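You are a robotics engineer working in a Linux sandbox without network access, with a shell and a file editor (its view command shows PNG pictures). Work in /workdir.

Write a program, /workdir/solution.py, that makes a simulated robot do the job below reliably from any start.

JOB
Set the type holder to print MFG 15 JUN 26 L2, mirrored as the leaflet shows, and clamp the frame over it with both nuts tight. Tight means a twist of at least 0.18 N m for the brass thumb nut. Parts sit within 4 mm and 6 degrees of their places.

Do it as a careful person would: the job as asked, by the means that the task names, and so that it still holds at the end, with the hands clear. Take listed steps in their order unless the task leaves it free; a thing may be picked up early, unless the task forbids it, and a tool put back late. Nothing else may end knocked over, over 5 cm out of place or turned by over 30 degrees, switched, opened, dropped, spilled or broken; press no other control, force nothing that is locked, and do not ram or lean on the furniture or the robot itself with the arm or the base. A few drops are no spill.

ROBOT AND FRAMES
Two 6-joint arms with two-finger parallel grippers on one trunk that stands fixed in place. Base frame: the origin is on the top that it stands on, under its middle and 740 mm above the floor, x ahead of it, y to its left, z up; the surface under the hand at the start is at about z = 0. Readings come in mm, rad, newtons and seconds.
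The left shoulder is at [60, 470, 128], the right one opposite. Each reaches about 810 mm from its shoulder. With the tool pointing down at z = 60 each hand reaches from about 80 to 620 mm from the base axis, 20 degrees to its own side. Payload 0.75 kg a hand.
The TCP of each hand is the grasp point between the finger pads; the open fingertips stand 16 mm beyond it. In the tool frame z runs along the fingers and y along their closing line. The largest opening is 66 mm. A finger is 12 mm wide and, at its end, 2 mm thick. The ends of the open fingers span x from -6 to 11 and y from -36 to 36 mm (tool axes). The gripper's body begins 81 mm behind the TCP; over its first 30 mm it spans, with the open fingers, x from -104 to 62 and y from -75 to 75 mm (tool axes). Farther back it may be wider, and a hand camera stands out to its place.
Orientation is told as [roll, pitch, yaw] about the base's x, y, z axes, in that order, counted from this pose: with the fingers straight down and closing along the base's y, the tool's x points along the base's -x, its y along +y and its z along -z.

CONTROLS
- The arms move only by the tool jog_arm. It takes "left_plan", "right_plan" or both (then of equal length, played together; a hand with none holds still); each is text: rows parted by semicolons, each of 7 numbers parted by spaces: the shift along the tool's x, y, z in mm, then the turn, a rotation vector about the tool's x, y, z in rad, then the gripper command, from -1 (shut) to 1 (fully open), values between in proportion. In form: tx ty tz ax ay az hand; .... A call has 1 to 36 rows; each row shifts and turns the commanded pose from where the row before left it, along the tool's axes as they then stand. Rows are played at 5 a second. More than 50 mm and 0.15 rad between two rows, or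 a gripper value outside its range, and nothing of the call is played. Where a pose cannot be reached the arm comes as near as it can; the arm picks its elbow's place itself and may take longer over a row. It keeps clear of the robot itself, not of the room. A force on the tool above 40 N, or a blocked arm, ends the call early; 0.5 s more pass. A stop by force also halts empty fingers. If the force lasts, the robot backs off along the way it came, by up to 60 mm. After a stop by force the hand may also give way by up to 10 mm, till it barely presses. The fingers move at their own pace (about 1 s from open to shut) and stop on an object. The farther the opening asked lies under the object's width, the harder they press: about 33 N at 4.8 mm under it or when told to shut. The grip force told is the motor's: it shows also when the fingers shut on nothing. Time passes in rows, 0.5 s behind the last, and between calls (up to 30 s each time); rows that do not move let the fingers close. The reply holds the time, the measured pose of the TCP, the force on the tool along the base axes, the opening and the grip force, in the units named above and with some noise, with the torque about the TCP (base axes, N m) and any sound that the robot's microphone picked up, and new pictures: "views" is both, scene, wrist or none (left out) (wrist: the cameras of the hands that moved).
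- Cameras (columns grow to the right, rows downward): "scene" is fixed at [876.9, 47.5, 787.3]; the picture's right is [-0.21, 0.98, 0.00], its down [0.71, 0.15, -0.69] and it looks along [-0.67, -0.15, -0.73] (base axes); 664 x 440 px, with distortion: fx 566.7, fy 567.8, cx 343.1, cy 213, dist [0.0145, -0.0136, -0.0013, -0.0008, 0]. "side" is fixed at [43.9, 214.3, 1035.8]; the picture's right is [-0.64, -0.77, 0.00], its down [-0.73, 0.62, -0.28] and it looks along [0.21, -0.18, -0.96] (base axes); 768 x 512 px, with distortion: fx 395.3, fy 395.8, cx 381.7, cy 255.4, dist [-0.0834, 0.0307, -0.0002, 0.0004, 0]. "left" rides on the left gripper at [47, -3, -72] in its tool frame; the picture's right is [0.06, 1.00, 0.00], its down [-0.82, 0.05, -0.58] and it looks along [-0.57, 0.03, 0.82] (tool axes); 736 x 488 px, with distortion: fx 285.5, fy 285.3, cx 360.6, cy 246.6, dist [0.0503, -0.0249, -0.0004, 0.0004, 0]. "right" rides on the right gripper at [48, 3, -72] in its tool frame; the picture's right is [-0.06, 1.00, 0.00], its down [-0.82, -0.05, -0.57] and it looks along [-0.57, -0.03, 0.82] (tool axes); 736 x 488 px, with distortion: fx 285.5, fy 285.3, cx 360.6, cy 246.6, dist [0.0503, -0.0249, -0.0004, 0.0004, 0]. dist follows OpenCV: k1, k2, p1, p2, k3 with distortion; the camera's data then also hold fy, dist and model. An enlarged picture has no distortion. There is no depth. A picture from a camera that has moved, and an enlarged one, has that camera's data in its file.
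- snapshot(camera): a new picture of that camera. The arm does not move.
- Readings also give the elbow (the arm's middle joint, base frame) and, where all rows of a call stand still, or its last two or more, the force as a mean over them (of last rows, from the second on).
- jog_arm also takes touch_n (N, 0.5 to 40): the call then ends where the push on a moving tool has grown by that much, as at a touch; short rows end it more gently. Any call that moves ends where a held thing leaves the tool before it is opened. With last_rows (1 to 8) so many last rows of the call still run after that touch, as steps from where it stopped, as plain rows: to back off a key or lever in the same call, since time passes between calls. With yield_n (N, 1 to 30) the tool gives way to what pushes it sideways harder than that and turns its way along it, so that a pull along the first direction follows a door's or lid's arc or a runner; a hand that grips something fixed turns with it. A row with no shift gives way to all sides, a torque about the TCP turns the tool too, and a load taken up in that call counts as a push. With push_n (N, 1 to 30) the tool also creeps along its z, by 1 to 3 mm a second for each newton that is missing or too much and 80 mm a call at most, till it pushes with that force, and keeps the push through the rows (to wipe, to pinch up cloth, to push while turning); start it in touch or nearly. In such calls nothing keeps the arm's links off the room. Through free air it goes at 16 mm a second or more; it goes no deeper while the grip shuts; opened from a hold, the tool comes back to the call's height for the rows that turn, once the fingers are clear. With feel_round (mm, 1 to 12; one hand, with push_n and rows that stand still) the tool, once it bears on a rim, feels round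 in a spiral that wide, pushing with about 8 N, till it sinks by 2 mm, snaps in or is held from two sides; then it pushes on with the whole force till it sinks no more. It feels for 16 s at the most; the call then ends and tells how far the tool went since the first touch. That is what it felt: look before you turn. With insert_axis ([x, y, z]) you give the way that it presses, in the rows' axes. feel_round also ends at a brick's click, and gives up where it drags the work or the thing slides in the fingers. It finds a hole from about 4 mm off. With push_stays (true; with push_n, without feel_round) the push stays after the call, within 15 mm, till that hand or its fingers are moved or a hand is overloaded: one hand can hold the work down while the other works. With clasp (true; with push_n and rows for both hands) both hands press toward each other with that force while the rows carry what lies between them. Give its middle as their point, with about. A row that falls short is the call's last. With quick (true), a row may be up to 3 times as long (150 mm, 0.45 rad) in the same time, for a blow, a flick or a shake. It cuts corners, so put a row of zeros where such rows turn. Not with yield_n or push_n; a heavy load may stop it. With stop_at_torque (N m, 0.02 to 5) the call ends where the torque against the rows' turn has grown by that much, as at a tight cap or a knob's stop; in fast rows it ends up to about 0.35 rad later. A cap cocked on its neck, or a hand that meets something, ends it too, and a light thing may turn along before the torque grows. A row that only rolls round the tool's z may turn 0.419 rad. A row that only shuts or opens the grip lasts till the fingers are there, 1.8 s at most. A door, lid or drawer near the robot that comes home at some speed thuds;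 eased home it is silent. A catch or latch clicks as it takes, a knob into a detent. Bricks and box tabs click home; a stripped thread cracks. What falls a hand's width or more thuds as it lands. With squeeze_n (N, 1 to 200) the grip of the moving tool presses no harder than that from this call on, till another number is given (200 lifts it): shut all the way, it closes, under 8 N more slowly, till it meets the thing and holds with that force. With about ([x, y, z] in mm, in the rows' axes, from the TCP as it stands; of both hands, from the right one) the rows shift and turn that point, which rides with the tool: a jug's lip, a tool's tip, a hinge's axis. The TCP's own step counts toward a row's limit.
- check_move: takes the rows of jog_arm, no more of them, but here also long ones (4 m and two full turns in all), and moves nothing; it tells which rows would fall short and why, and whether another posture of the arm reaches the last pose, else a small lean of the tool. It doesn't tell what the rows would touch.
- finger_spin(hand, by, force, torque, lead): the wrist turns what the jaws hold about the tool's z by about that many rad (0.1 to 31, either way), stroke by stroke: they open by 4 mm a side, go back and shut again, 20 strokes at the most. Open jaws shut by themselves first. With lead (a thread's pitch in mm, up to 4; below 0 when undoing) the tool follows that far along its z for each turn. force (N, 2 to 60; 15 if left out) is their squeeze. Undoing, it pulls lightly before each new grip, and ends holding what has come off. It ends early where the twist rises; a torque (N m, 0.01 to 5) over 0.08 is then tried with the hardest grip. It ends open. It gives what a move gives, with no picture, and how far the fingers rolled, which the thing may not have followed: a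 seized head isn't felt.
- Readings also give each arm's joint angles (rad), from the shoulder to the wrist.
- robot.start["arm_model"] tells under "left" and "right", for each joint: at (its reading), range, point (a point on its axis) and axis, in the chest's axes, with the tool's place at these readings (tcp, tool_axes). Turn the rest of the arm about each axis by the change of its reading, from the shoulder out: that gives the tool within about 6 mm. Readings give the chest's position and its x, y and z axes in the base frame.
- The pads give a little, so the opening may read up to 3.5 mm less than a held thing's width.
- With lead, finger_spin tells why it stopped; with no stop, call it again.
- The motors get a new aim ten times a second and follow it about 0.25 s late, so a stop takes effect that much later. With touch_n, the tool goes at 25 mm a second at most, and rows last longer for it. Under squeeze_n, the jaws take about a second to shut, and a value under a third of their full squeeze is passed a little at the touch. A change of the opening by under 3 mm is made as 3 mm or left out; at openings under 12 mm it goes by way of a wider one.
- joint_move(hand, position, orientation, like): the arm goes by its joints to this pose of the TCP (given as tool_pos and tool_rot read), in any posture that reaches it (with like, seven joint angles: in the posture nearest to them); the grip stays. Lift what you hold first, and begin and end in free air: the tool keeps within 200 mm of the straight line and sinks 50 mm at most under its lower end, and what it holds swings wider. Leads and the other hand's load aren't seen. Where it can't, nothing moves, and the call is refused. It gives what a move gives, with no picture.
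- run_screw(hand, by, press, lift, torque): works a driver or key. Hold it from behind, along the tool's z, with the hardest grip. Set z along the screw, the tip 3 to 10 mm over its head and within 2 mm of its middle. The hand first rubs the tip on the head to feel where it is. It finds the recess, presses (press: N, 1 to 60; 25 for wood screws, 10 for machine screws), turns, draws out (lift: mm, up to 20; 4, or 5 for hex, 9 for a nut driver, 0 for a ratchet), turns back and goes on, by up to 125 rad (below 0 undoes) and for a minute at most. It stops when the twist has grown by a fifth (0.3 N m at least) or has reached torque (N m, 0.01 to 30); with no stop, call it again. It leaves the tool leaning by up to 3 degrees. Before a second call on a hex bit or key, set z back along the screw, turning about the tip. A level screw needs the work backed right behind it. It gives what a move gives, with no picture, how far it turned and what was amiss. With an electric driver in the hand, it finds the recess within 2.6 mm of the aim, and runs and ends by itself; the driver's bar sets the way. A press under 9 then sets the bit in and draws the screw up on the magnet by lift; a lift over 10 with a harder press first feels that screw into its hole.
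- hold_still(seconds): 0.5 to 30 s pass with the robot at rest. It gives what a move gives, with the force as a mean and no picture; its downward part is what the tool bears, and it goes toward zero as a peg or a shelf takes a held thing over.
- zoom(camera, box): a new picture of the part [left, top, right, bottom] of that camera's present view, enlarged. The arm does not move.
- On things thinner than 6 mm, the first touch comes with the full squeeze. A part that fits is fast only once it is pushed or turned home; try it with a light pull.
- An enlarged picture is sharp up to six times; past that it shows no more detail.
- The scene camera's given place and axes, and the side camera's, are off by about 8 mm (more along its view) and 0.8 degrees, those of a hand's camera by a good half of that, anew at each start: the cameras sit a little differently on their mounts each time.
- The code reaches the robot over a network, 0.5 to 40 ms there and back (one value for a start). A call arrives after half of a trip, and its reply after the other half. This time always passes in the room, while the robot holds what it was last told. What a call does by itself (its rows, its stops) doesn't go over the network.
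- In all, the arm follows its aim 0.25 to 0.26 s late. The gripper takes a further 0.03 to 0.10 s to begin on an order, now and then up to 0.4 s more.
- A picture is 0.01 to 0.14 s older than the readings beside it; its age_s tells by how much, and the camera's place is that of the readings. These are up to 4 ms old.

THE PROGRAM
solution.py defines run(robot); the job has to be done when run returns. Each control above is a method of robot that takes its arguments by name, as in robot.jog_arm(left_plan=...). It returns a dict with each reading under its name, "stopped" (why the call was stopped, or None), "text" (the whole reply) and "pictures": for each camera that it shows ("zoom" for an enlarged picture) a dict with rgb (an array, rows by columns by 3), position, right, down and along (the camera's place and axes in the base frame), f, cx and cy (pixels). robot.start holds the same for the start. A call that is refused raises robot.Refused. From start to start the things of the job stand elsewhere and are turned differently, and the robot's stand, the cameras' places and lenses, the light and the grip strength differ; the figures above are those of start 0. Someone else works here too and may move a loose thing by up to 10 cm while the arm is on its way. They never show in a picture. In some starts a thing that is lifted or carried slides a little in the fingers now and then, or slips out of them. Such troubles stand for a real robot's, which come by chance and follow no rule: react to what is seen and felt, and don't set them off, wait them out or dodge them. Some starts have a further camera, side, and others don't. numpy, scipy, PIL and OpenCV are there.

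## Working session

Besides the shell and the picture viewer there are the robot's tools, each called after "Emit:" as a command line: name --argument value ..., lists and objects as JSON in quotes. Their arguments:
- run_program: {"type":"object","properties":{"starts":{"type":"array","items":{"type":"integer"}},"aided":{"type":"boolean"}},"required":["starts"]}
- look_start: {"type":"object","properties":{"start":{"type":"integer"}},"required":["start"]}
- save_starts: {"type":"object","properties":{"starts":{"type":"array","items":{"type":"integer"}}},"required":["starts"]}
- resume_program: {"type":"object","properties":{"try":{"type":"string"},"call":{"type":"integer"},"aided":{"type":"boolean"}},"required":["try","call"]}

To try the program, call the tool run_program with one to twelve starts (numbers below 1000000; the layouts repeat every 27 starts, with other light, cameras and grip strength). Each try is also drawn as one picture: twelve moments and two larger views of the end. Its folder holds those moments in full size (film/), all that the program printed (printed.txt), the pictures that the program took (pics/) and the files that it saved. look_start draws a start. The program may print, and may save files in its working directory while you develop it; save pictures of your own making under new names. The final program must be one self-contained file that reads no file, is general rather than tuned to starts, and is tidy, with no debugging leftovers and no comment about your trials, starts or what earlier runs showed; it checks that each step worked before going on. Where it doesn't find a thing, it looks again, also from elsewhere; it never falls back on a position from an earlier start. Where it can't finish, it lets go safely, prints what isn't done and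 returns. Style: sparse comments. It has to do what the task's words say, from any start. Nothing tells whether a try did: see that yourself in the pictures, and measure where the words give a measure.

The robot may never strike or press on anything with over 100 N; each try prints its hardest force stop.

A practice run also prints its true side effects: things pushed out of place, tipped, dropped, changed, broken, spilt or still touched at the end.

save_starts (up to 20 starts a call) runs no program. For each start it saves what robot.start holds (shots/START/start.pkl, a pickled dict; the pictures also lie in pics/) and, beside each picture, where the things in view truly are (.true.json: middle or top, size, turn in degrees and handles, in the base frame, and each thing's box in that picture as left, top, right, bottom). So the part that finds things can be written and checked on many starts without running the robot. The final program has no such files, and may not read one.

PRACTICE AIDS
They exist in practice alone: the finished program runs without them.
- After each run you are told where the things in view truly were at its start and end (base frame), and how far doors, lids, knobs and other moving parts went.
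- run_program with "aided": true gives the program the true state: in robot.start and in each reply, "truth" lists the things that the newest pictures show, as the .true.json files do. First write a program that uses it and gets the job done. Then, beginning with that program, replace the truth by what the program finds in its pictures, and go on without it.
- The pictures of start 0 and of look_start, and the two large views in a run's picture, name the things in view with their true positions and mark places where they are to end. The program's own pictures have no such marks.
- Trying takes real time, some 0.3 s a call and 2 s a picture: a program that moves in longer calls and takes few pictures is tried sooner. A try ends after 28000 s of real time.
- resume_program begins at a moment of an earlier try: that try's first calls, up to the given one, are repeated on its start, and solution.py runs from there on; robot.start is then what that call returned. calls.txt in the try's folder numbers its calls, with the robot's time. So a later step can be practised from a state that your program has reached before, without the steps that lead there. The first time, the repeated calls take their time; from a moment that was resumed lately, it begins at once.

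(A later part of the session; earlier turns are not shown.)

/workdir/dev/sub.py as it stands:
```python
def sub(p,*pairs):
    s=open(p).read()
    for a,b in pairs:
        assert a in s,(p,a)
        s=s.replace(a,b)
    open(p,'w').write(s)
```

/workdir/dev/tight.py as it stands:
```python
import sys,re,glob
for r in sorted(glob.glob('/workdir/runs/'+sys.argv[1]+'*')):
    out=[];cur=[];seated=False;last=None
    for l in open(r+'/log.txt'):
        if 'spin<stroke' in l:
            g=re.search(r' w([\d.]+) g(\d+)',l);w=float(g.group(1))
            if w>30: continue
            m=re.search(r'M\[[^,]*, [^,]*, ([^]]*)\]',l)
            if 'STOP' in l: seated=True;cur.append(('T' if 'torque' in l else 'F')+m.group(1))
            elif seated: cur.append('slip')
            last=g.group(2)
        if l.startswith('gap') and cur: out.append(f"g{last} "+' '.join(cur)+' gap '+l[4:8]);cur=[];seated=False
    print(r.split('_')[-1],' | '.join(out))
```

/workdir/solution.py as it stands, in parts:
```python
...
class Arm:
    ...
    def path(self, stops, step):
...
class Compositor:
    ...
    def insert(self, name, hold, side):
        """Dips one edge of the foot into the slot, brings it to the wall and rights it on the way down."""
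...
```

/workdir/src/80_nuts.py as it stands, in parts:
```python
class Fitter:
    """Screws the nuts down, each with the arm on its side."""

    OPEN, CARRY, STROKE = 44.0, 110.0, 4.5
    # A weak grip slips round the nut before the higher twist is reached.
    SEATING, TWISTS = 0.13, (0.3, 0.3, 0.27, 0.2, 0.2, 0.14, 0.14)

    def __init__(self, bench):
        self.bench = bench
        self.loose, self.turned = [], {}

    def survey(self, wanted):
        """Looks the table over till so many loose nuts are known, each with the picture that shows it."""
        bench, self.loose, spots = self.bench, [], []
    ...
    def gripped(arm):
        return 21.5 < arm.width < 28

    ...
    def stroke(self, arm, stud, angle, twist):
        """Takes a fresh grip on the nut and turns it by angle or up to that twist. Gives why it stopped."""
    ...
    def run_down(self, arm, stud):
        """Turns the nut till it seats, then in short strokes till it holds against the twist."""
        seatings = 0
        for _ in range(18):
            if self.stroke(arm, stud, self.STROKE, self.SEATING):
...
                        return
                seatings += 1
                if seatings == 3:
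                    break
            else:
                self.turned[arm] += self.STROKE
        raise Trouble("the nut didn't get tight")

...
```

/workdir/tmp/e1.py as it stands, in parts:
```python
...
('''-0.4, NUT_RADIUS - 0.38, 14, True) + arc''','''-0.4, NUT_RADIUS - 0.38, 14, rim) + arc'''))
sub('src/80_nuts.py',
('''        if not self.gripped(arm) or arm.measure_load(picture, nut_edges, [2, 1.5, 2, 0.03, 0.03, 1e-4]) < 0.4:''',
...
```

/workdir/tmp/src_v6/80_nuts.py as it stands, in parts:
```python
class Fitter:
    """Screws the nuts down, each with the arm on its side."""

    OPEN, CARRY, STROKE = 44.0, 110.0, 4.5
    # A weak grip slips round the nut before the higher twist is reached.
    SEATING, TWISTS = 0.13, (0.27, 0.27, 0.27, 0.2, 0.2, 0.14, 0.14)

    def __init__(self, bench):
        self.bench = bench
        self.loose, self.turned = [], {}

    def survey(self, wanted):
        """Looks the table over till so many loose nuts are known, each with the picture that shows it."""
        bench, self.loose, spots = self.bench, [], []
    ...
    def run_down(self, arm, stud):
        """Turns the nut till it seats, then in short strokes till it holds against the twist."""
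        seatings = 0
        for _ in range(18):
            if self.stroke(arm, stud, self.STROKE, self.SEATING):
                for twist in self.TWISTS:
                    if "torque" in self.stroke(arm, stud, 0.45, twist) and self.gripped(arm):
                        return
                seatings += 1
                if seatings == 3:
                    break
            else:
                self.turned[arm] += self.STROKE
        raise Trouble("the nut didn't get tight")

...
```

```bash
cd /workdir && cp -r src tmp/src_v6 && python3 - <<'EOF'
import sys
sys.path.insert(0,'dev')
from sub import sub
sub('src/80_nuts.py',
('''                for twist in self.TWISTS:
                    if "torque" in self.stroke(arm, stud, 0.45, twist) and self.gripped(arm):
                        return
''','''                holds = False
                for done, twist in enumerate(self.TWISTS, 1):
                    holds |= "torque" in self.stroke(arm, stud, 0.45, twist) and self.gripped(arm)
                    if holds and done >= 3:
                        return
'''),
('(0.27, 0.27, 0.27, 0.2, 0.2, 0.14, 0.14)','(0.3, 0.3, 0.27, 0.2, 0.2, 0.14, 0.14)'))
EOF
grep -n "holds" src/80_nuts.py; cat dev/debug.py; python3 dev/build.py dev/debug.py; wc solution.py
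```

```text
63:        holds = []
71:                    holds.append((min(room, 22) + 50 * bare - 25 * abs(tilt) + 2 * np.cos(yaw - arm.easy_yaw), yaw, tilt))
72:        return next((self.hold(yaw, tilt) for _, yaw, tilt in sorted(holds, reverse=True)
182:        """Turns the nut till it seats, then in short strokes till it holds against the twist."""
186:                holds = False
188:                    holds |= "torque" in self.stroke(arm, stud, 0.45, twist) and self.gripped(arm)
189:                    if holds and done >= 3:
import pickle,os,sys,time
np.set_printoptions(precision=1,suppress=True,linewidth=200)
os.makedirs('ov',exist_ok=True);_log=open('log.txt','w',buffering=1);_n=[0];_B=[];_M=[]
def log(*a): print(*a,file=_log)
def _where():
    f=sys._getframe(2);out=[]
    while f and len(out)<2:
        if f.f_code.co_name not in('_move','_search','search','<lambda>','<listcomp>','_grip','grip','measure'):out.append(f.f_code.co_name)
        f=f.f_back
    return '<'.join(out)
def _pp(T): return f'{T[:3,3]} {np.degrees(rotvec(T))}'
_om=Arm.move
def _move(self,*stops,**k):
    q0=self.present();err=None
    try: stop=_om(self,*stops,**k)
    except OutOfReach: raise
    except Trouble as e: stop,err=str(e),e
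    ok=not stop;goal=self.chain.forward(self.goal)
    miss=self.reading[:3,3]-goal[:3,3];r=np.degrees(rotvec(self.reading[:3,:3]@goal[:3,:3].T))
    log(f"{self.reply['clock']:.0f} {self.side[0]} {_where()} at{self.pose[:3,3]} miss{miss}{r} F{self.force} w{self.width} g{self.reply[self.side+'_finger_force']:.0f}",'' if ok else 'STOP '+str(self.reply['stopped'])[:110]+f" M{self.reply[self.side+'_moment']}",*[l for l in self.reply['text'].split('\n') if not l.startswith(('left_','right_','chest','clock','left joints','right joints'))])
    if not ok and not k.get('stop_at_torque'): print(f"{self.reply['clock']:.0f} {_where()} {str(self.reply['stopped']).split(':')[-1][:40] if 'left the' not in str(self.reply['stopped']) else 'SLIP'} {self.pose[:3,3].round()}")
    if err: raise err
    return stop
Arm.move=_move
_os=Fit.search
def _search(self,*a,**k):
    _os(self,*a,**k);p=self.picture;_n[0]+=1;w=_where()
    if not w.startswith(('calibrate','find_sorts')) and not (w.startswith('rescue<') and self.score<0.65) and not (w.startswith('fit<') and sys._getframe(1).f_locals.get('slide')):
        im=p.rgb[:,:,::-1].copy();im[self.free==0]//=2
        try:
            for q in self.points(self.change,600)[1]: cv2.circle(im,(int(q[0]*16),int(q[1]*16)),14,(255,0,255),-1,cv2.LINE_AA,4)
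        except Exception: pass
        cv2.imwrite(f'ov/{_n[0]:03d}.jpg',im,[1,88])
        log(f"   fit{_n[0]} {w} s{self.score:.2f} n{self.count} d{self.change[:3]}{np.degrees(self.change[3:])} e{self.error[:3]}",'H:'+_pp(inv(_B[0].holder)@self.pose) if _B and _B[0].holder is not None and 'sight' not in w else '')
    return self
Fit.search=_search
_ob=Bench.__init__
def _bi(self,r): _ob(self,r);_B.append(self)
Bench.__init__=_bi
_ot=Trouble.__init__
def _ti(self,*a): _ot(self,*a);log('!!',*a)
Trouble.__init__=_ti
import traceback
_op=persist
def persist(bench,step,tries=12):
    def wrapped():
        log('##',getattr(step,'func',step).__name__,getattr(step,'args',[''])[-1])
        try: step()
        except Exception as e:
            print(f"{max(bench.left.reply['clock'],bench.right.reply['clock']):.0f} {type(e).__name__ if not isinstance(e,Trouble) else ''} {str(e)[:60] if 'left the tool' not in str(e) else ''}")
            log(traceback.format_exc() if not isinstance(e,Trouble) else '!!! '+str(e));raise
    r=_op(bench,wrapped,tries)
    pickle.dump((bench.holder,bench.row,[(a.offset,a.lean,a.mount) for a in(bench.left,bench.right)]),open(f'state{len(bench.row)}.pkl','wb'))
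    return r
_og=Fitter.nut_gap
def _ng(s,*a):
    g=_og(s,*a);log('gap',g);return g
Fitter.nut_gap=_ng
for _c in (Compositor,Framer,Fitter):
    def _w(o):
        def check_held(s,*a):
            arm=getattr(s,'arm',None) or a[0]
            try: o(s,*a)
            finally: log('   held',carry(inv(arm.held),FINGERTIP)-carry(a[-1],FINGERTIP),np.degrees(rotvec(arm.held@a[-1])))
        return check_held
    _c.check_held=_w(_c.check_held)
_ml=Arm.measure_load;_mn=[0]
def _measure_load(self,picture,model,spread,pivot=(0,0,0)):
    name='nut_edges' if isinstance(model,partial) else model.__closure__[0].cell_contents if model.__closure__ else model.__name__
    before=self.held.copy();s=_ml(self,picture,model,spread,pivot);_mn[0]+=1
    pickle.dump(dict(rgb=picture.rgb,K=picture.K,free=picture.free,camera=inv(self.pose)@picture.camera,name=name,before=before,after=self.held,spread=spread,pivot=pivot,down=self.pose[2,:3]),open(f'ov/load{_mn[0]:03d}.pkl','wb'))
    return s
Arm.measure_load=_measure_load
  2082  12317 102382 solution.py
```

Emit:
run_program --starts '[135,130,131,132,133,134,137,139,140,142,143,144]'

```text
start 135: the program ran to its end; ended at 922 s after 509 calls; force stops 0; side effects: none; picture: runs/067_start135/film.png
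truly, at the start (base frame, mm): mfg type middle [237.0, 238.0, 19.0], turned -81.0 degrees; figure one type middle [135.0, 163.0, 19.0], turned -81.0 degrees; figure five type middle [200.0, 114.0, 19.0], turned -81.0 degrees; june type middle [173.0, 286.0, 19.0], turned -81.0 degrees; figure two type middle [117.0, 278.0, 19.0], turned -81.0 degrees; figure six type middle [255.0, 123.0, 19.0], turned -81.0 degrees; letter l type middle [182.0, 229.0, 19.0], turned -81.0 degrees; figure two type middle [246.0, 180.0, 19.0], turned -81.0 degrees; clamp frame middle [365.0, -340.0, 17.0], turned -101.0 degrees; brass thumb nut middle [166.0, -306.0, 6.0], turned 48.0 degrees; brass thumb nut middle [260.0, -358.0, 6.0], turned 91.0 degrees; figure three type middle [228.0, 295.0, 19.0], turned -81.0 degrees; leaflet middle [524.0, 52.0, 133.0], turned -105.0 degrees; july type middle [191.0, 172.0, 19.0], turned -81.0 degrees; type case middle [186.0, 200.0, 6.0], turned -81.0 degrees; frame rest middle [365.0, -340.0, 7.0], turned -101.0 degrees
truly, at the end (base frame, mm): mfg type middle [285.0, -111.0, 39.0], turned -90.0 degrees; figure one type middle [285.0, -86.0, 39.0], turned -90.0 degrees; figure five type middle [285.0, -72.0, 39.0], turned -90.0 degrees; june type middle [285.0, -47.0, 39.0], turned -90.0 degrees; figure two type middle [285.0, 20.0, 39.0], turned -90.0 degrees; figure six type middle [285.0, -8.0, 39.0], turned -90.0 degrees; letter l type middle [285.0, 6.0, 39.0], turned -90.0 degrees; figure two type middle [285.0, -22.0, 39.0], turned -90.0 degrees; clamp frame middle [284.0, -51.0, 39.0], turned -90.0 degrees; brass thumb nut middle [285.0, 62.0, 47.0], turned 124.0 degrees; brass thumb nut middle [285.0, -162.0, 47.0], turned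 179.0 degrees; figure three type middle [228.0, 295.0, 19.0], turned -81.0 degrees; frame rest middle [364.0, -340.0, 7.0], turned -101.0 degrees; figure seven type middle [126.0, 220.0, 19.0], turned -81.0 degrees; type case middle [186.0, 200.0, 6.0], turned -81.0 degrees; july type middle [191.0, 172.0, 19.0], turned -81.0 degrees

start 130: the program ran to its end; ended at 969 s after 580 calls; force stops 0; side effects: none; picture: runs/067_start130/film.png
truly, at the start (base frame, mm): mfg type middle [363.0, 355.0, 19.0], turned -78.0 degrees; figure one type middle [266.0, 275.0, 19.0], turned -78.0 degrees; figure five type middle [332.0, 230.0, 19.0], turned -78.0 degrees; june type middle [297.0, 400.0, 19.0], turned -78.0 degrees; figure two type middle [242.0, 388.0, 19.0], turned -78.0 degrees; figure six type middle [387.0, 241.0, 19.0], turned -78.0 degrees; letter l type middle [309.0, 343.0, 19.0], turned -78.0 degrees; figure two type middle [375.0, 298.0, 19.0], turned -78.0 degrees; clamp frame middle [314.0, -342.0, 17.0], turned -117.0 degrees; brass thumb nut middle [107.0, -340.0, 6.0], turned 69.0 degrees; brass thumb nut middle [341.0, -84.0, 6.0], turned 177.0 degrees; july type middle [321.0, 287.0, 19.0], turned -78.0 degrees; exp type middle [278.0, 218.0, 19.0], turned -78.0 degrees; figure seven type middle [254.0, 332.0, 19.0], turned -78.0 degrees; type case middle [315.0, 315.0, 6.0], turned -78.0 degrees; figure three type middle [351.0, 412.0, 19.0], turned -78.0 degrees
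truly, at the end (base frame, mm): mfg type middle [285.0, -61.0, 39.0], turned -90.0 degrees; figure one type middle [285.0, -36.0, 39.0], turned -90.0 degrees; figure five type middle [285.0, -22.0, 39.0], turned -90.0 degrees; june type middle [285.0, 3.0, 39.0], turned -90.0 degrees; figure two type middle [285.0, 28.0, 39.0], turned -90.0 degrees; figure six type middle [285.0, 42.0, 39.0], turned -90.0 degrees; letter l type middle [285.0, 56.0, 39.0], turned -90.0 degrees; figure two type middle [285.0, 71.0, 39.0], turned -90.0 degrees; clamp frame middle [285.0, -1.0, 39.0], turned -90.0 degrees; brass thumb nut middle [285.0, -112.0, 47.0], turned 118.0 degrees; brass thumb nut middle [285.0, 112.0, 47.0], turned 150.0 degrees; figure seven type middle [254.0, 332.0, 19.0], turned -78.0 degrees; july type middle [321.0, 287.0, 19.0], turned -78.0 degrees; frame rest middle [315.0, -342.0, 7.0], turned -117.0 degrees; type case middle [315.0, 315.0, 6.0], turned -78.0 degrees; exp type middle [278.0, 218.0, 19.0], turned -78.0 degrees

start 131: the program ran to its end; ended at 936 s after 517 calls; force stops 0; side effects: none; picture: runs/067_start131/film.png
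truly, at the start (base frame, mm): mfg type middle [293.0, 303.0, 19.0], turned -78.0 degrees; figure one type middle [195.0, 223.0, 19.0], turned -78.0 degrees; figure five type middle [261.0, 178.0, 19.0], turned -78.0 degrees; june type middle [226.0, 348.0, 19.0], turned -78.0 degrees; figure two type middle [171.0, 337.0, 19.0], turned -78.0 degrees; figure six type middle [316.0, 189.0, 19.0], turned -78.0 degrees; letter l type middle [238.0, 291.0, 19.0], turned -78.0 degrees; figure two type middle [304.0, 246.0, 19.0], turned -78.0 degrees; clamp frame middle [311.0, -355.0, 17.0], turned -73.0 degrees; brass thumb nut middle [203.0, -210.0, 6.0], turned 92.0 degrees; brass thumb nut middle [315.0, -159.0, 6.0], turned 62.0 degrees; july type middle [250.0, 235.0, 19.0], turned -78.0 degrees; exp type middle [207.0, 166.0, 19.0], turned -78.0 degrees; leaflet middle [538.0, -67.0, 133.0], turned -92.0 degrees; type case middle [244.0, 263.0, 6.0], turned -78.0 degrees; figure seven type middle [183.0, 280.0, 19.0], turned -78.0 degrees
truly, at the end (base frame, mm): mfg type middle [235.0, -111.0, 39.0], turned -90.0 degrees; figure one type middle [235.0, -86.0, 39.0], turned -90.0 degrees; figure five type middle [235.0, -72.0, 39.0], turned -90.0 degrees; june type middle [235.0, -47.0, 39.0], turned -90.0 degrees; figure two type middle [235.0, -22.0, 39.0], turned -90.0 degrees; figure six type middle [235.0, -8.0, 39.0], turned -90.0 degrees; letter l type middle [235.0, 6.0, 39.0], turned -90.0 degrees; figure two type middle [235.0, 21.0, 39.0], turned -90.0 degrees; clamp frame middle [235.0, -51.0, 39.0], turned -90.0 degrees; brass thumb nut middle [235.0, -162.0, 47.0], turned -178.0 degrees; brass thumb nut middle [235.0, 62.0, 47.0], turned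 -145.0 degrees; figure three type middle [281.0, 360.0, 19.0], turned -78.0 degrees; figure seven type middle [183.0, 280.0, 19.0], turned -78.0 degrees; july type middle [250.0, 235.0, 19.0], turned -78.0 degrees; frame rest middle [312.0, -355.0, 7.0], turned -73.0 degrees; type case middle [244.0, 263.0, 6.0], turned -78.0 degrees

start 132: the program ran to its end; ended at 1125 s after 670 calls; force stops 0; side effects: none; picture: runs/067_start132/film.png
truly, at the start (base frame, mm): mfg type middle [317.0, 323.0, 19.0], turned -107.0 degrees; figure one type middle [193.0, 300.0, 19.0], turned -107.0 degrees; figure five type middle [231.0, 228.0, 19.0], turned -107.0 degrees; june type middle [280.0, 395.0, 19.0], turned -107.0 degrees; figure two type middle [227.0, 411.0, 19.0], turned -107.0 degrees; figure six type middle [284.0, 212.0, 19.0], turned -107.0 degrees; letter l type middle [264.0, 339.0, 19.0], turned -107.0 degrees; figure two type middle [301.0, 268.0, 19.0], turned -107.0 degrees; clamp frame middle [333.0, -294.0, 17.0], turned -112.0 degrees; brass thumb nut middle [359.0, -83.0, 6.0], turned -86.0 degrees; brass thumb nut middle [447.0, -208.0, 6.0], turned 63.0 degrees; leaflet middle [577.0, 51.0, 133.0], turned -88.0 degrees; july type middle [247.0, 284.0, 19.0], turned -107.0 degrees; figure three type middle [334.0, 379.0, 19.0], turned -107.0 degrees; type case middle [255.0, 312.0, 6.0], turned -107.0 degrees; figure seven type middle [210.0, 356.0, 19.0], turned -107.0 degrees
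truly, at the end (base frame, mm): mfg type middle [285.0, -61.0, 39.0], turned -90.0 degrees; figure one type middle [285.0, -36.0, 39.0], turned -90.0 degrees; figure five type middle [285.0, -22.0, 39.0], turned -90.0 degrees; june type middle [285.0, 3.0, 39.0], turned -90.0 degrees; figure two type middle [285.0, 28.0, 39.0], turned -90.0 degrees; figure six type middle [285.0, 42.0, 39.0], turned -90.0 degrees; letter l type middle [285.0, 56.0, 39.0], turned -90.0 degrees; figure two type middle [285.0, 71.0, 39.0], turned -90.0 degrees; clamp frame middle [285.0, -1.0, 39.0], turned -90.0 degrees; brass thumb nut middle [285.0, 112.0, 47.0], turned -97.0 degrees; brass thumb nut middle [285.0, -112.0, 47.0], turned 4.0 degrees; figure seven type middle [210.0, 355.0, 19.0], turned -107.0 degrees; july type middle [247.0, 284.0, 19.0], turned -107.0 degrees; type case middle [255.0, 312.0, 6.0], turned -107.0 degrees; exp type middle [177.0, 244.0, 19.0], turned -107.0 degrees; figure three type middle [334.0, 379.0, 19.0], turned -107.0 degrees
23  MFG wasn't seen clearly
348 take<pick SLIP [ 336. -290.   38.]
348  
435 travel<put_down SLIP [ 421. -204.  111.]
435  
574  the nut lay upside down

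start 133: the program ran to its end; ended at 934 s after 508 calls; force stops 0; side effects: none; picture: runs/067_start133/film.png
truly, at the start (base frame, mm): mfg type middle [296.0, 250.0, 19.0], turned -113.0 degrees; figure one type middle [171.0, 242.0, 19.0], turned -113.0 degrees; figure five type middle [199.0, 166.0, 19.0], turned -113.0 degrees; june type middle [268.0, 326.0, 19.0], turned -113.0 degrees; figure two type middle [217.0, 348.0, 19.0], turned -113.0 degrees; figure six type middle [250.0, 144.0, 19.0], turned -113.0 degrees; letter l type middle [245.0, 273.0, 19.0], turned -113.0 degrees; figure two type middle [273.0, 197.0, 19.0], turned -113.0 degrees; clamp frame middle [306.0, -399.0, 17.0], turned -113.0 degrees; brass thumb nut middle [96.0, -137.0, 6.0], turned 29.0 degrees; brass thumb nut middle [330.0, -149.0, 6.0], turned 108.0 degrees; figure three type middle [319.0, 304.0, 19.0], turned -113.0 degrees; july type middle [222.0, 219.0, 19.0], turned -113.0 degrees; type case middle [233.0, 246.0, 6.0], turned -113.0 degrees; figure seven type middle [194.0, 295.0, 19.0], turned -113.0 degrees; leaflet middle [508.0, -111.0, 133.0], turned -87.0 degrees
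truly, at the end (base frame, mm): mfg type middle [235.0, -111.0, 39.0], turned -90.0 degrees; figure one type middle [235.0, -86.0, 39.0], turned -90.0 degrees; figure five type middle [235.0, -72.0, 39.0], turned -90.0 degrees; june type middle [235.0, -47.0, 39.0], turned -90.0 degrees; figure two type middle [235.0, -22.0, 39.0], turned -90.0 degrees; figure six type middle [235.0, -8.0, 39.0], turned -90.0 degrees; letter l type middle [235.0, 6.0, 39.0], turned -90.0 degrees; figure two type middle [235.0, 20.0, 39.0], turned -90.0 degrees; clamp frame middle [235.0, -50.0, 39.0], turned -90.0 degrees; brass thumb nut middle [235.0, 62.0, 47.0], turned 126.0 degrees; brass thumb nut middle [235.0, -162.0, 47.0], turned 125.0 degrees; figure seven type middle [194.0, 295.0, 19.0], turned -113.0 degrees; figure three type middle [319.0, 304.0, 19.0], turned -113.0 degrees; frame rest middle [304.0, -398.0, 7.0], turned -114.0 degrees; july type middle [222.0, 219.0, 19.0], turned -113.0 degrees; type case middle [233.0, 246.0, 6.0], turned -113.0 degrees

start 134: the program ran to its end; ended at 967 s after 523 calls; force stops 0; side effects: none; picture: runs/067_start134/film.png
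truly, at the start (base frame, mm): mfg type middle [263.0, 264.0, 19.0], turned -91.0 degrees; figure one type middle [149.0, 209.0, 19.0], turned -91.0 degrees; figure five type middle [204.0, 149.0, 19.0], turned -91.0 degrees; june type middle [208.0, 323.0, 19.0], turned -91.0 degrees; figure two type middle [152.0, 325.0, 19.0], turned -91.0 degrees; figure six type middle [260.0, 148.0, 19.0], turned -91.0 degrees; letter l type middle [207.0, 265.0, 19.0], turned -91.0 degrees; figure two type middle [261.0, 206.0, 19.0], turned -91.0 degrees; clamp frame middle [303.0, -351.0, 17.0], turned -107.0 degrees; brass thumb nut middle [82.0, -243.0, 6.0], turned 131.0 degrees; brass thumb nut middle [448.0, -322.0, 6.0], turned -6.0 degrees; leaflet middle [511.0, -56.0, 133.0], turned -93.0 degrees; july type middle [205.0, 207.0, 19.0], turned -91.0 degrees; figure three type middle [264.0, 322.0, 19.0], turned -91.0 degrees; type case middle [206.0, 236.0, 6.0], turned -91.0 degrees; exp type middle [148.0, 151.0, 19.0], turned -91.0 degrees
truly, at the end (base frame, mm): mfg type middle [235.0, -111.0, 39.0], turned -90.0 degrees; figure one type middle [235.0, -86.0, 39.0], turned -90.0 degrees; figure five type middle [235.0, -72.0, 39.0], turned -90.0 degrees; june type middle [235.0, -47.0, 39.0], turned -90.0 degrees; figure two type middle [235.0, 20.0, 39.0], turned -90.0 degrees; figure six type middle [235.0, -8.0, 39.0], turned -90.0 degrees; letter l type middle [235.0, 6.0, 39.0], turned -90.0 degrees; figure two type middle [235.0, -22.0, 39.0], turned -90.0 degrees; clamp frame middle [234.0, -51.0, 39.0], turned -90.0 degrees; brass thumb nut middle [235.0, 62.0, 47.0], turned -148.0 degrees; brass thumb nut middle [235.0, -162.0, 47.0], turned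 98.0 degrees; figure three type middle [264.0, 322.0, 19.0], turned -91.0 degrees; frame rest middle [303.0, -351.0, 7.0], turned -107.0 degrees; figure seven type middle [151.0, 267.0, 19.0], turned -91.0 degrees; july type middle [205.0, 207.0, 19.0], turned -91.0 degrees; type case middle [206.0, 236.0, 6.0], turned -91.0 degrees

start 137: the program ran to its end; ended at 864 s after 460 calls; force stops 0; side effects: none; picture: runs/067_start137/film.png
truly, at the start (base frame, mm): mfg type middle [318.0, 301.0, 19.0], turned -104.0 degrees; figure one type middle [195.0, 273.0, 19.0], turned -104.0 degrees; figure five type middle [234.0, 203.0, 19.0], turned -104.0 degrees; june type middle [278.0, 372.0, 19.0], turned -104.0 degrees; figure two type middle [224.0, 386.0, 19.0], turned -104.0 degrees; figure six type middle [289.0, 189.0, 19.0], turned -104.0 degrees; letter l type middle [263.0, 315.0, 19.0], turned -104.0 degrees; figure two type middle [303.0, 245.0, 19.0], turned -104.0 degrees; clamp frame middle [251.0, -351.0, 17.0], turned -74.0 degrees; brass thumb nut middle [150.0, 26.0, 6.0], turned -95.0 degrees; brass thumb nut middle [345.0, -379.0, 6.0], turned 29.0 degrees; leaflet middle [480.0, -97.0, 133.0], turned -84.0 degrees; july type middle [249.0, 259.0, 19.0], turned -104.0 degrees; exp type middle [180.0, 217.0, 19.0], turned -104.0 degrees; type case middle [256.0, 287.0, 6.0], turned -104.0 degrees; figure seven type middle [209.0, 329.0, 19.0], turned -104.0 degrees
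truly, at the end (base frame, mm): mfg type middle [235.0, -111.0, 39.0], turned -90.0 degrees; figure one type middle [235.0, -86.0, 39.0], turned -90.0 degrees; figure five type middle [235.0, -72.0, 39.0], turned -90.0 degrees; june type middle [235.0, -47.0, 39.0], turned -90.0 degrees; figure two type middle [235.0, -22.0, 39.0], turned -90.0 degrees; figure six type middle [235.0, -8.0, 39.0], turned -90.0 degrees; letter l type middle [235.0, 6.0, 39.0], turned -90.0 degrees; figure two type middle [235.0, 20.0, 39.0], turned -90.0 degrees; clamp frame middle [234.0, -51.0, 39.0], turned -90.0 degrees; brass thumb nut middle [235.0, 62.0, 47.0], turned -90.0 degrees; brass thumb nut middle [235.0, -162.0, 47.0], turned 104.0 degrees; figure seven type middle [209.0, 329.0, 19.0], turned -104.0 degrees; july type middle [249.0, 259.0, 19.0], turned -104.0 degrees; figure three type middle [332.0, 358.0, 19.0], turned -104.0 degrees; type case middle [256.0, 287.0, 6.0], turned -104.0 degrees; frame rest middle [252.0, -351.0, 7.0], turned -74.0 degrees

start 139: the program ran to its end; ended at 1008 s after 540 calls; force stops 0; side effects: none; picture: runs/067_start139/film.png
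truly, at the start (base frame, mm): mfg type middle [279.0, 246.0, 19.0], turned -111.0 degrees; figure one type middle [154.0, 231.0, 19.0], turned -111.0 degrees; figure five type middle [186.0, 157.0, 19.0], turned -111.0 degrees; june type middle [247.0, 320.0, 19.0], turned -111.0 degrees; figure two type middle [194.0, 339.0, 19.0], turned -111.0 degrees; figure six type middle [238.0, 137.0, 19.0], turned -111.0 degrees; letter l type middle [226.0, 265.0, 19.0], turned -111.0 degrees; figure two type middle [258.0, 191.0, 19.0], turned -111.0 degrees; clamp frame middle [346.0, -340.0, 17.0], turned -115.0 degrees; brass thumb nut middle [378.0, 47.0, 6.0], turned 79.0 degrees; brass thumb nut middle [236.0, -249.0, 6.0], turned 74.0 degrees; figure three type middle [299.0, 300.0, 19.0], turned -111.0 degrees; leaflet middle [542.0, -19.0, 133.0], turned -92.0 degrees; july type middle [206.0, 211.0, 19.0], turned -111.0 degrees; type case middle [216.0, 238.0, 6.0], turned -111.0 degrees; figure seven type middle [174.0, 285.0, 19.0], turned -111.0 degrees
truly, at the end (base frame, mm): mfg type middle [285.0, -111.0, 39.0], turned -90.0 degrees; figure one type middle [285.0, -86.0, 39.0], turned -90.0 degrees; figure five type middle [285.0, -72.0, 39.0], turned -90.0 degrees; june type middle [285.0, -47.0, 39.0], turned -90.0 degrees; figure two type middle [285.0, -22.0, 39.0], turned -90.0 degrees; figure six type middle [285.0, -8.0, 39.0], turned -90.0 degrees; letter l type middle [285.0, 6.0, 39.0], turned -90.0 degrees; figure two type middle [285.0, 20.0, 39.0], turned -90.0 degrees; clamp frame middle [286.0, -49.0, 39.0], turned -90.0 degrees; brass thumb nut middle [285.0, 62.0, 47.0], turned -113.0 degrees; brass thumb nut middle [285.0,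 -162.0, 47.0], turned 150.0 degrees; figure three type middle [299.0, 300.0, 19.0], turned -111.0 degrees; figure seven type middle [174.0, 285.0, 19.0], turned -111.0 degrees; frame rest middle [345.0, -339.0, 7.0], turned -115.0 degrees; july type middle [206.0, 211.0, 19.0], turned -111.0 degrees; type case middle [216.0, 238.0, 6.0], turned -111.0 degrees

start 140: the program ran to its end; ended at 964 s after 601 calls; force stops 0; side effects: none; picture: runs/067_start140/film.png
truly, at the start (base frame, mm): mfg type middle [212.0, 273.0, 19.0], turned -60.0 degrees; figure one type middle [144.0, 167.0, 19.0], turned -60.0 degrees; figure five type middle [222.0, 145.0, 19.0], turned -60.0 degrees; june type middle [134.0, 295.0, 19.0], turned -60.0 degrees; figure two type middle [86.0, 267.0, 19.0], turned -60.0 degrees; figure six type middle [270.0, 173.0, 19.0], turned -60.0 degrees; letter l type middle [163.0, 245.0, 19.0], turned -60.0 degrees; figure two type middle [241.0, 223.0, 19.0], turned -60.0 degrees; clamp frame middle [402.0, -375.0, 17.0], turned -78.0 degrees; brass thumb nut middle [399.0, -24.0, 6.0], turned -3.0 degrees; brass thumb nut middle [167.0, -397.0, 6.0], turned 172.0 degrees; july type middle [193.0, 195.0, 19.0], turned -60.0 degrees; exp type middle [173.0, 117.0, 19.0], turned -60.0 degrees; type case middle [178.0, 220.0, 6.0], turned -60.0 degrees; figure seven type middle [115.0, 217.0, 19.0], turned -60.0 degrees; figure three type middle [183.0, 323.0, 19.0], turned -60.0 degrees
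truly, at the end (base frame, mm): mfg type middle [285.0, -111.0, 39.0], turned -90.0 degrees; figure one type middle [285.0, -86.0, 39.0], turned -90.0 degrees; figure five type middle [285.0, -72.0, 39.0], turned -90.0 degrees; june type middle [285.0, -47.0, 39.0], turned -90.0 degrees; figure two type middle [285.0, 20.0, 39.0], turned -90.0 degrees; figure six type middle [285.0, -8.0, 39.0], turned -90.0 degrees; letter l type middle [285.0, 6.0, 39.0], turned -90.0 degrees; figure two type middle [285.0, -22.0, 39.0], turned -90.0 degrees; clamp frame middle [285.0, -51.0, 39.0], turned -90.0 degrees; brass thumb nut middle [285.0, 62.0, 47.0], turned -15.0 degrees; brass thumb nut middle [285.0, -162.0, 47.0], turned -164.0 degrees; figure three type middle [183.0, 323.0, 19.0], turned -60.0 degrees; july type middle [193.0, 195.0, 19.0], turned -60.0 degrees; type case middle [178.0, 220.0, 6.0], turned -60.0 degrees; frame rest middle [402.0, -375.0, 7.0], turned -78.0 degrees; figure seven type middle [115.0, 217.0, 19.0], turned -60.0 degrees

start 142: the program ran to its end; ended at 976 s after 546 calls; force stops 0; side effects: none; picture: runs/067_start142/film.png
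truly, at the start (base frame, mm): mfg type middle [176.0, 286.0, 19.0], turned -57.0 degrees; figure one type middle [115.0, 176.0, 19.0], turned -57.0 degrees; figure five type middle [193.0, 158.0, 19.0], turned -57.0 degrees; june type middle [98.0, 303.0, 19.0], turned -57.0 degrees; figure two type middle [51.0, 273.0, 19.0], turned -57.0 degrees; figure six type middle [240.0, 189.0, 19.0], turned -57.0 degrees; letter l type middle [130.0, 255.0, 19.0], turned -57.0 degrees; figure two type middle [208.0, 237.0, 19.0], turned -57.0 degrees; clamp frame middle [261.0, -355.0, 17.0], turned -90.0 degrees; brass thumb nut middle [127.0, -199.0, 6.0], turned 169.0 degrees; brass thumb nut middle [38.0, -216.0, 6.0], turned 31.0 degrees; leaflet middle [513.0, -34.0, 133.0], turned -81.0 degrees; exp type middle [147.0, 127.0, 19.0], turned -57.0 degrees; july type middle [161.0, 207.0, 19.0], turned -57.0 degrees; figure three type middle [144.0, 334.0, 19.0], turned -57.0 degrees; type case middle [146.0, 231.0, 6.0], turned -57.0 degrees
truly, at the end (base frame, mm): mfg type middle [235.0, -111.0, 39.0], turned -90.0 degrees; figure one type middle [235.0, -86.0, 39.0], turned -90.0 degrees; figure five type middle [235.0, -72.0, 39.0], turned -90.0 degrees; june type middle [235.0, -47.0, 39.0], turned -90.0 degrees; figure two type middle [235.0, 20.0, 39.0], turned -90.0 degrees; figure six type middle [235.0, -8.0, 39.0], turned -90.0 degrees; letter l type middle [235.0, 6.0, 39.0], turned -90.0 degrees; figure two type middle [235.0, -22.0, 39.0], turned -90.0 degrees; clamp frame middle [234.0, -51.0, 39.0], turned -90.0 degrees; brass thumb nut middle [235.0, 62.0, 47.0], turned -114.0 degrees; brass thumb nut middle [235.0, -162.0, 47.0], turned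 118.0 degrees; frame rest middle [261.0, -355.0, 7.0], turned -90.0 degrees; figure three type middle [144.0, 334.0, 19.0], turned -57.0 degrees; july type middle [161.0, 207.0, 19.0], turned -57.0 degrees; type case middle [146.0, 231.0, 6.0], turned -57.0 degrees; figure seven type middle [83.0, 224.0, 19.0], turned -57.0 degrees

start 143: the program ran to its end; ended at 938 s after 513 calls; force stops 0; side effects: none; picture: runs/067_start143/film.png
truly, at the start (base frame, mm): mfg type middle [224.0, 245.0, 19.0], turned -94.0 degrees; figure one type middle [108.0, 195.0, 19.0], turned -94.0 degrees; figure five type middle [160.0, 133.0, 19.0], turned -94.0 degrees; june type middle [172.0, 306.0, 19.0], turned -94.0 degrees; figure two type middle [116.0, 310.0, 19.0], turned -94.0 degrees; figure six type middle [216.0, 129.0, 19.0], turned -94.0 degrees; letter l type middle [168.0, 249.0, 19.0], turned -94.0 degrees; figure two type middle [220.0, 187.0, 19.0], turned -94.0 degrees; clamp frame middle [268.0, -306.0, 17.0], turned -120.0 degrees; brass thumb nut middle [154.0, 1.0, 6.0], turned -175.0 degrees; brass thumb nut middle [357.0, -94.0, 6.0], turned -69.0 degrees; leaflet middle [529.0, 22.0, 133.0], turned -93.0 degrees; figure three type middle [228.0, 302.0, 19.0], turned -94.0 degrees; type case middle [166.0, 220.0, 6.0], turned -94.0 degrees; july type middle [164.0, 191.0, 19.0], turned -94.0 degrees; frame rest middle [268.0, -306.0, 7.0], turned -120.0 degrees
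truly, at the end (base frame, mm): mfg type middle [235.0, -111.0, 39.0], turned -90.0 degrees; figure one type middle [235.0, -84.0, 39.0], turned -90.0 degrees; figure five type middle [235.0, -70.0, 39.0], turned -90.0 degrees; june type middle [235.0, -45.0, 39.0], turned -90.0 degrees; figure two type middle [235.0, -20.0, 39.0], turned -90.0 degrees; figure six type middle [235.0, -6.0, 39.0], turned -90.0 degrees; letter l type middle [235.0, 8.0, 39.0], turned -90.0 degrees; figure two type middle [235.0, 22.0, 39.0], turned -90.0 degrees; clamp frame middle [235.0, -49.0, 39.0], turned -90.0 degrees; brass thumb nut middle [235.0, 62.0, 47.0], turned -173.0 degrees; brass thumb nut middle [235.0, -162.0, 47.0], turned 14.0 degrees; figure three type middle [228.0, 302.0, 19.0], turned -94.0 degrees; frame rest middle [269.0, -307.0, 7.0], turned -120.0 degrees; figure seven type middle [112.0, 252.0, 19.0], turned -94.0 degrees; type case middle [166.0, 220.0, 6.0], turned -94.0 degrees; july type middle [164.0, 191.0, 19.0], turned -94.0 degrees

start 144: the program ran to its end; ended at 966 s after 559 calls; force stops 0; side effects: none; picture: runs/067_start144/film.png
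truly, at the start (base frame, mm): mfg type middle [398.0, 330.0, 19.0], turned -83.0 degrees; figure one type middle [294.0, 258.0, 19.0], turned -83.0 degrees; figure five type middle [357.0, 208.0, 19.0], turned -83.0 degrees; june type middle [335.0, 380.0, 19.0], turned -83.0 degrees; figure two type middle [280.0, 373.0, 19.0], turned -83.0 degrees; figure six type middle [413.0, 215.0, 19.0], turned -83.0 degrees; letter l type middle [342.0, 323.0, 19.0], turned -83.0 degrees; figure two type middle [405.0, 272.0, 19.0], turned -83.0 degrees; clamp frame middle [320.0, -342.0, 17.0], turned -99.0 degrees; brass thumb nut middle [296.0, -181.0, 6.0], turned -73.0 degrees; brass thumb nut middle [159.0, -371.0, 6.0], turned -125.0 degrees; figure three type middle [391.0, 387.0, 19.0], turned -83.0 degrees; july type middle [350.0, 265.0, 19.0], turned -83.0 degrees; type case middle [346.0, 294.0, 6.0], turned -83.0 degrees; figure seven type middle [287.0, 316.0, 19.0], turned -83.0 degrees; exp type middle [302.0, 201.0, 19.0], turned -83.0 degrees
truly, at the end (base frame, mm): mfg type middle [285.0, -61.0, 39.0], turned -90.0 degrees; figure one type middle [285.0, -36.0, 39.0], turned -90.0 degrees; figure five type middle [285.0, -22.0, 39.0], turned -90.0 degrees; june type middle [285.0, 3.0, 39.0], turned -90.0 degrees; figure two type middle [285.0, 28.0, 39.0], turned -90.0 degrees; figure six type middle [285.0, 42.0, 39.0], turned -90.0 degrees; letter l type middle [285.0, 56.0, 39.0], turned -90.0 degrees; figure two type middle [285.0, 70.0, 39.0], turned -90.0 degrees; clamp frame middle [285.0, -1.0, 39.0], turned -90.0 degrees; brass thumb nut middle [285.0, 112.0, 47.0], turned 7.0 degrees; brass thumb nut middle [285.0, -112.0, 47.0],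 turned -6.0 degrees; figure seven type middle [287.0, 316.0, 19.0], turned -83.0 degrees; frame rest middle [321.0, -342.0, 7.0], turned -99.0 degrees; july type middle [350.0, 265.0, 19.0], turned -83.0 degrees; type case middle [346.0, 294.0, 6.0], turned -83.0 degrees; exp type middle [302.0, 201.0, 19.0], turned -83.0 degrees
```

```bash
cd /workdir && python3 dev/tight.py 067; ls runs/067_start143 runs/067_start143/film; cat runs/067_start132/printed.txt
```

```text
start130 g30 T-0.18 slip slip slip slip T-0.15 gap 0.87 | g30 T-0.26 slip T-0.14 T-0.12 gap 1.87
start131 g33 T-0.32 slip T-0.31 T-0.23 gap 2.17 | g32 T-0.28 slip T-0.23 T-0.2 gap 1.77
start132 g33 T-0.25 T-0.14 T-0.16 T-0.09 gap 2.16 | g33 T-0.27 T-0.18 T-0.22 T-0.18 gap 3.42
start133 g33 T-0.15 T-0.08 slip slip gap 2.16 | g33 T-0.28 slip T-0.14 slip gap 1.61
start134 g23 T-0.23 slip slip slip T-0.16 gap 2.88 | g23 T-0.24 slip slip slip slip slip T-0.17 gap 1.73
start135 g31 T-0.17 slip slip T-0.17 gap 2.57 | g31 T-0.4 slip T-0.23 T-0.3 gap 1.63
start137 g34 T-0.35 T-0.23 T-0.21 T-0.25 gap 1.35 | g33 T-0.22 T-0.18 T-0.16 T-0.19 gap 1.62
start139 g30 T-0.13 slip slip slip slip T-0.18 gap 2.97 | g30 T-0.27 slip slip slip slip T-0.19 gap 1.43
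start140 g33 T-0.18 T-0.23 T-0.13 T-0.26 gap 1.42 | g33 T-0.19 T-0.2 T-0.23 T-0.17 gap 1.68
start142 g27 T-0.18 slip slip slip T-0.24 gap 1.02 | g27 T-0.21 slip slip slip T-0.21 gap 2.09
start143 g34 T-0.15 slip T-0.16 T-0.13 gap 2.71 | g33 T-0.08 slip slip slip slip slip slip slip T-0.25 slip slip T-0.14 gap 6.09
start144 g23 T-0.23 slip slip slip T-0.15 gap 0.96 | g23 T-0.31 slip slip slip slip T-0.23 gap 0.99
runs/067_start143:
calls.txt
film
film.png
log.txt
ov
pics
printed.txt
solution.py
state0.pkl
state1.pkl
state2.pkl
state3.pkl
state4.pkl
state5.pkl
state6.pkl
state7.pkl
state8.pkl

runs/067_start143/film:
00_0s.png
01_35s.png
02_75s.png
03_102s.png
04_142s.png
05_207s.png
06_287s.png
07_400s.png
08_569s.png
09_672s.png
10_808s.png
11_938s.png
23  MFG wasn't seen clearly
348 take<pick SLIP [ 336. -290.   38.]
348  
435 travel<put_down SLIP [ 421. -204.  111.]
435  
574  the nut lay upside down
```

View /workdir/runs/067_start143/film.png

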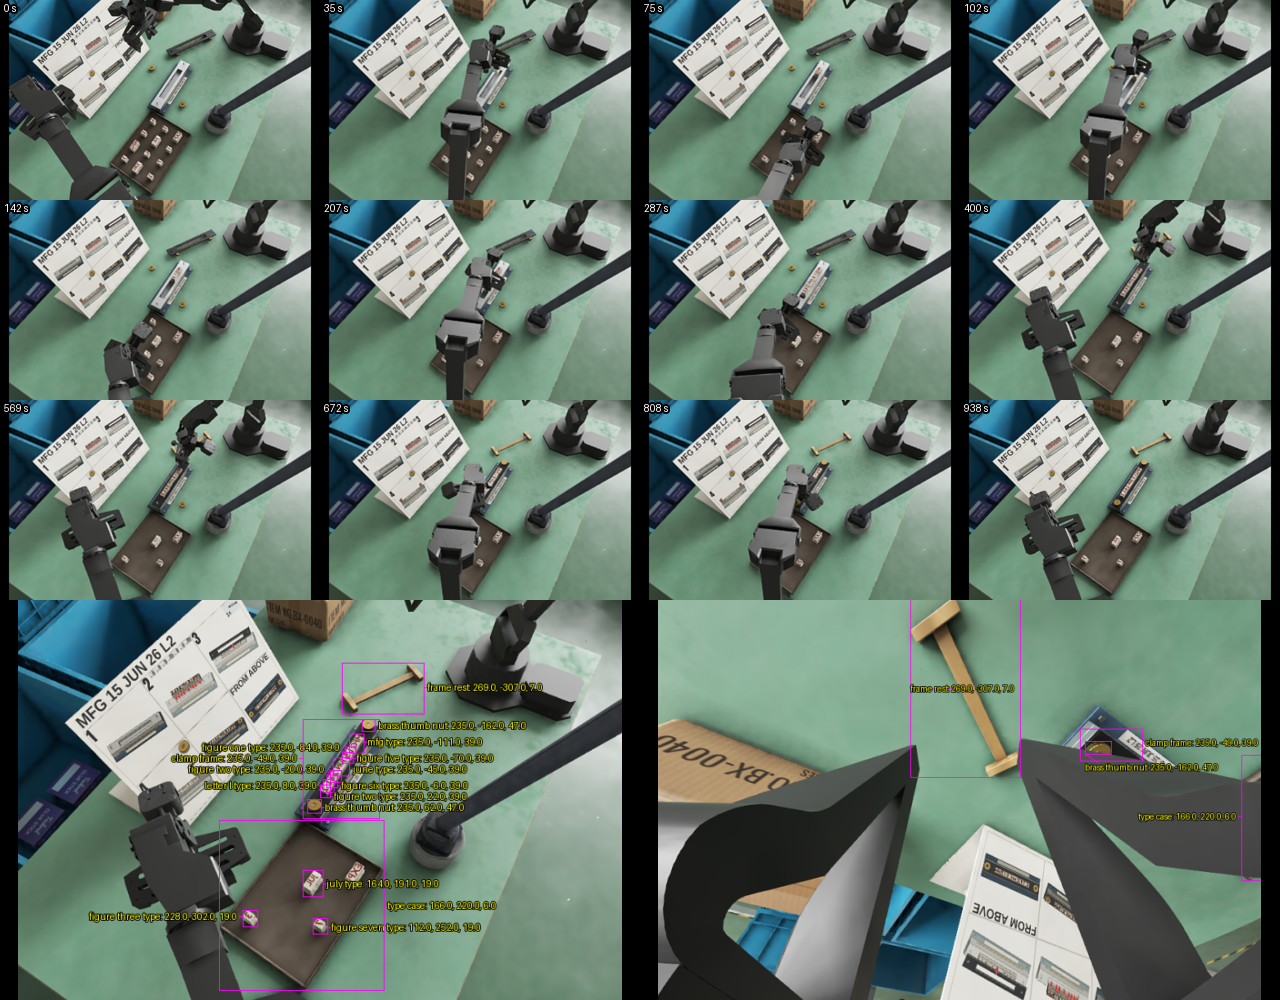

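```bash
cd /workdir && grep -n "spin<stroke" runs/067_start143/log.txt | grep " l " | grep -v " w3[0-9]" | cut -c1-230; grep -A0 -E "nut_gap|^gap" runs/067_start143/log.txt | tail -8 | cut -c1-200
```

```text
455:690 l spin<stroke at[231.3  56.4  62.1] miss[-0.6 -1.   0.1][ 0.3 -0.1  0.3] F[ 0.8 -5.  -1.6] w24.4 g33 
459:713 l spin<stroke at[231.1  56.6  62.3] miss[-0.8 -0.8  0.3][-0.  -0.2  0.3] F[ 3.  -9.8 -0.3] w24.1 g33 
463:737 l spin<stroke at[231.1  56.5  60.3] miss[-0.8 -0.9 -1.7][ 0.3 -0.  -0.2] F[  2.3 -10.4   0.8] w24.8 g33 
467:760 l spin<stroke at[231.1  56.5  62.7] miss[-0.8 -0.9  0.7][-0.2 -0.3  0.4] F[  2.3 -12.8   0.7] w24.1 g33 
471:784 l spin<stroke at[232.   56.5  62.7] miss[ 0.1 -0.9  0.7][-0.3 -0.1  0.1] F[  3.  -11.8  -1.1] w24.4 g33 
475:808 l spin<stroke at[231.   56.4  62.3] miss[-0.9 -1.   0.3][ 0.1 -0.3  0. ] F[ 1.9 -8.4  1.2] w24.1 g33 
479:831 l spin<stroke at[232.3  56.1  61. ] miss[ 0.4 -1.3 -1. ][ 0.2 -0.2 -0.2] F[ 3.6 -9.9  0.8] w24.4 g33 
483:849 l spin<stroke at[236.2  51.1  62.7] miss[-0.  0. -0.][0. 0. 0.] F[ 2.1 -1.5  0.9] w24.4 g33 STOP stopped in row 20 (left hand): the torque grew by the amount asked; the commanded pose is now the measured one M[0.08, 0.1, -
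487:854 l spin<stroke at[235.2  52.1  61.7] miss[-0.3 -0.4 -0.3][-0.2 -0.2  0.4] F[ 3.7 -9.6  0.2] w24.4 g33 
491:860 l spin<stroke at[234.9  52.7  61.1] miss[-0.   0.2 -0.9][0.5 0.4 0.1] F[ 3.7 -5.8  6.1] w24.4 g33 
495:865 l spin<stroke at[234.6  53.   61.8] miss[ 0.2  0.4 -0.2][-0.3 -0.2  0.3] F[ 2.6 -8.5 -0.7] w24.4 g33 
499:871 l spin<stroke at[233.9  51.8  60.9] miss[ 0.  -1.  -1.1][0.  0.5 0.6] F[  4.  -11.4  -2.4] w24.4 g33 
503:877 l spin<stroke at[233.   52.   62.8] miss[-0.4 -1.1  0.8][-0.4 -0.3  0.2] F[  5.  -12.    0.4] w24.1 g33 
507:884 l spin<stroke at[233.7  53.5  62. ] miss[0.7 0.1 0. ][-0.   0.3  0.5] F[ 3.9 -7.7 -2.3] w24.8 g33 
511:890 l spin<stroke at[232.9  53.3  62.1] miss[ 0.3 -0.5  0.1][ 0.3 -0.5 -0.3] F[  4.2 -10.6  -3.1] w24.1 g34 
515:906 l spin<stroke at[234.6  50.5  62. ] miss[ 0. -0. -0.][-0. -0.  0.] F[ 1.7 -1.8  0.7] w24.4 g32 STOP stopped in row 22 (left hand): the torque grew by the amount asked; the commanded pose is now the measured one M[0.13, -0.
520:914 l spin<stroke at[234.1  50.9  63.8] miss[-0.3 -1.7  1.8][-0.4  0.1  0.7] F[ 3.7 -8.6 -0.4] w24.4 g33 
525:921 l spin<stroke at[233.7  52.   62.4] miss[-0.2 -0.8  0.4][-0.3  0.   0.9] F[ 3.7 -8.   0.4] w24.8 g33 
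529:926 l spin<stroke at[234.7  52.8  61.6] miss[ 0. -0. -0.][-0.  0.  0.] F[ 0.7 -1.3  0.3] w24.1 g33 STOP stopped in row 3 (left hand): the torque grew by the amount asked; the commanded pose is now the measured one M[0.09, 0.02
   fit386 find_nuts<nut_gap s0.58 n86 d[-1.7 -1.2  0.8][ 0.1 -0.1 -0. ] e[0.2 0.1 0.5] H:[111.7  -0.6  19.8] [ 0.2 -0.  90.4]
gap 2.712785909812993
--
934 l travel<nut_gap at[202.5  56.8 126.6] miss[2.1 0.6 1.6][ 0.2 -0.6  0.1] F[ 2.1 -3.6 -2. ] w38.3 g0 
   fit401 sight_holder<nut_gap s0.71 n305 d[-2.  -0.4 -6.3][ 0.9 -1.8 -0.3] e[0.3 0.4 0.5] 
   fit402 sight_holder<nut_gap s0.84 n262 d[0.2 0.3 0.4][-0.  0. -0.] e[0.3 0.5 0.5] 
   fit403 find_nuts<nut_gap s0.63 n93 d[-2.9 -1.5  3.1][ 0.  -0.3 -0. ] e[0.2 0.1 0.4] H:[-111.8    0.    22.1] [ 0.3 -0.2 90.4]
gap 6.093450872237526
```

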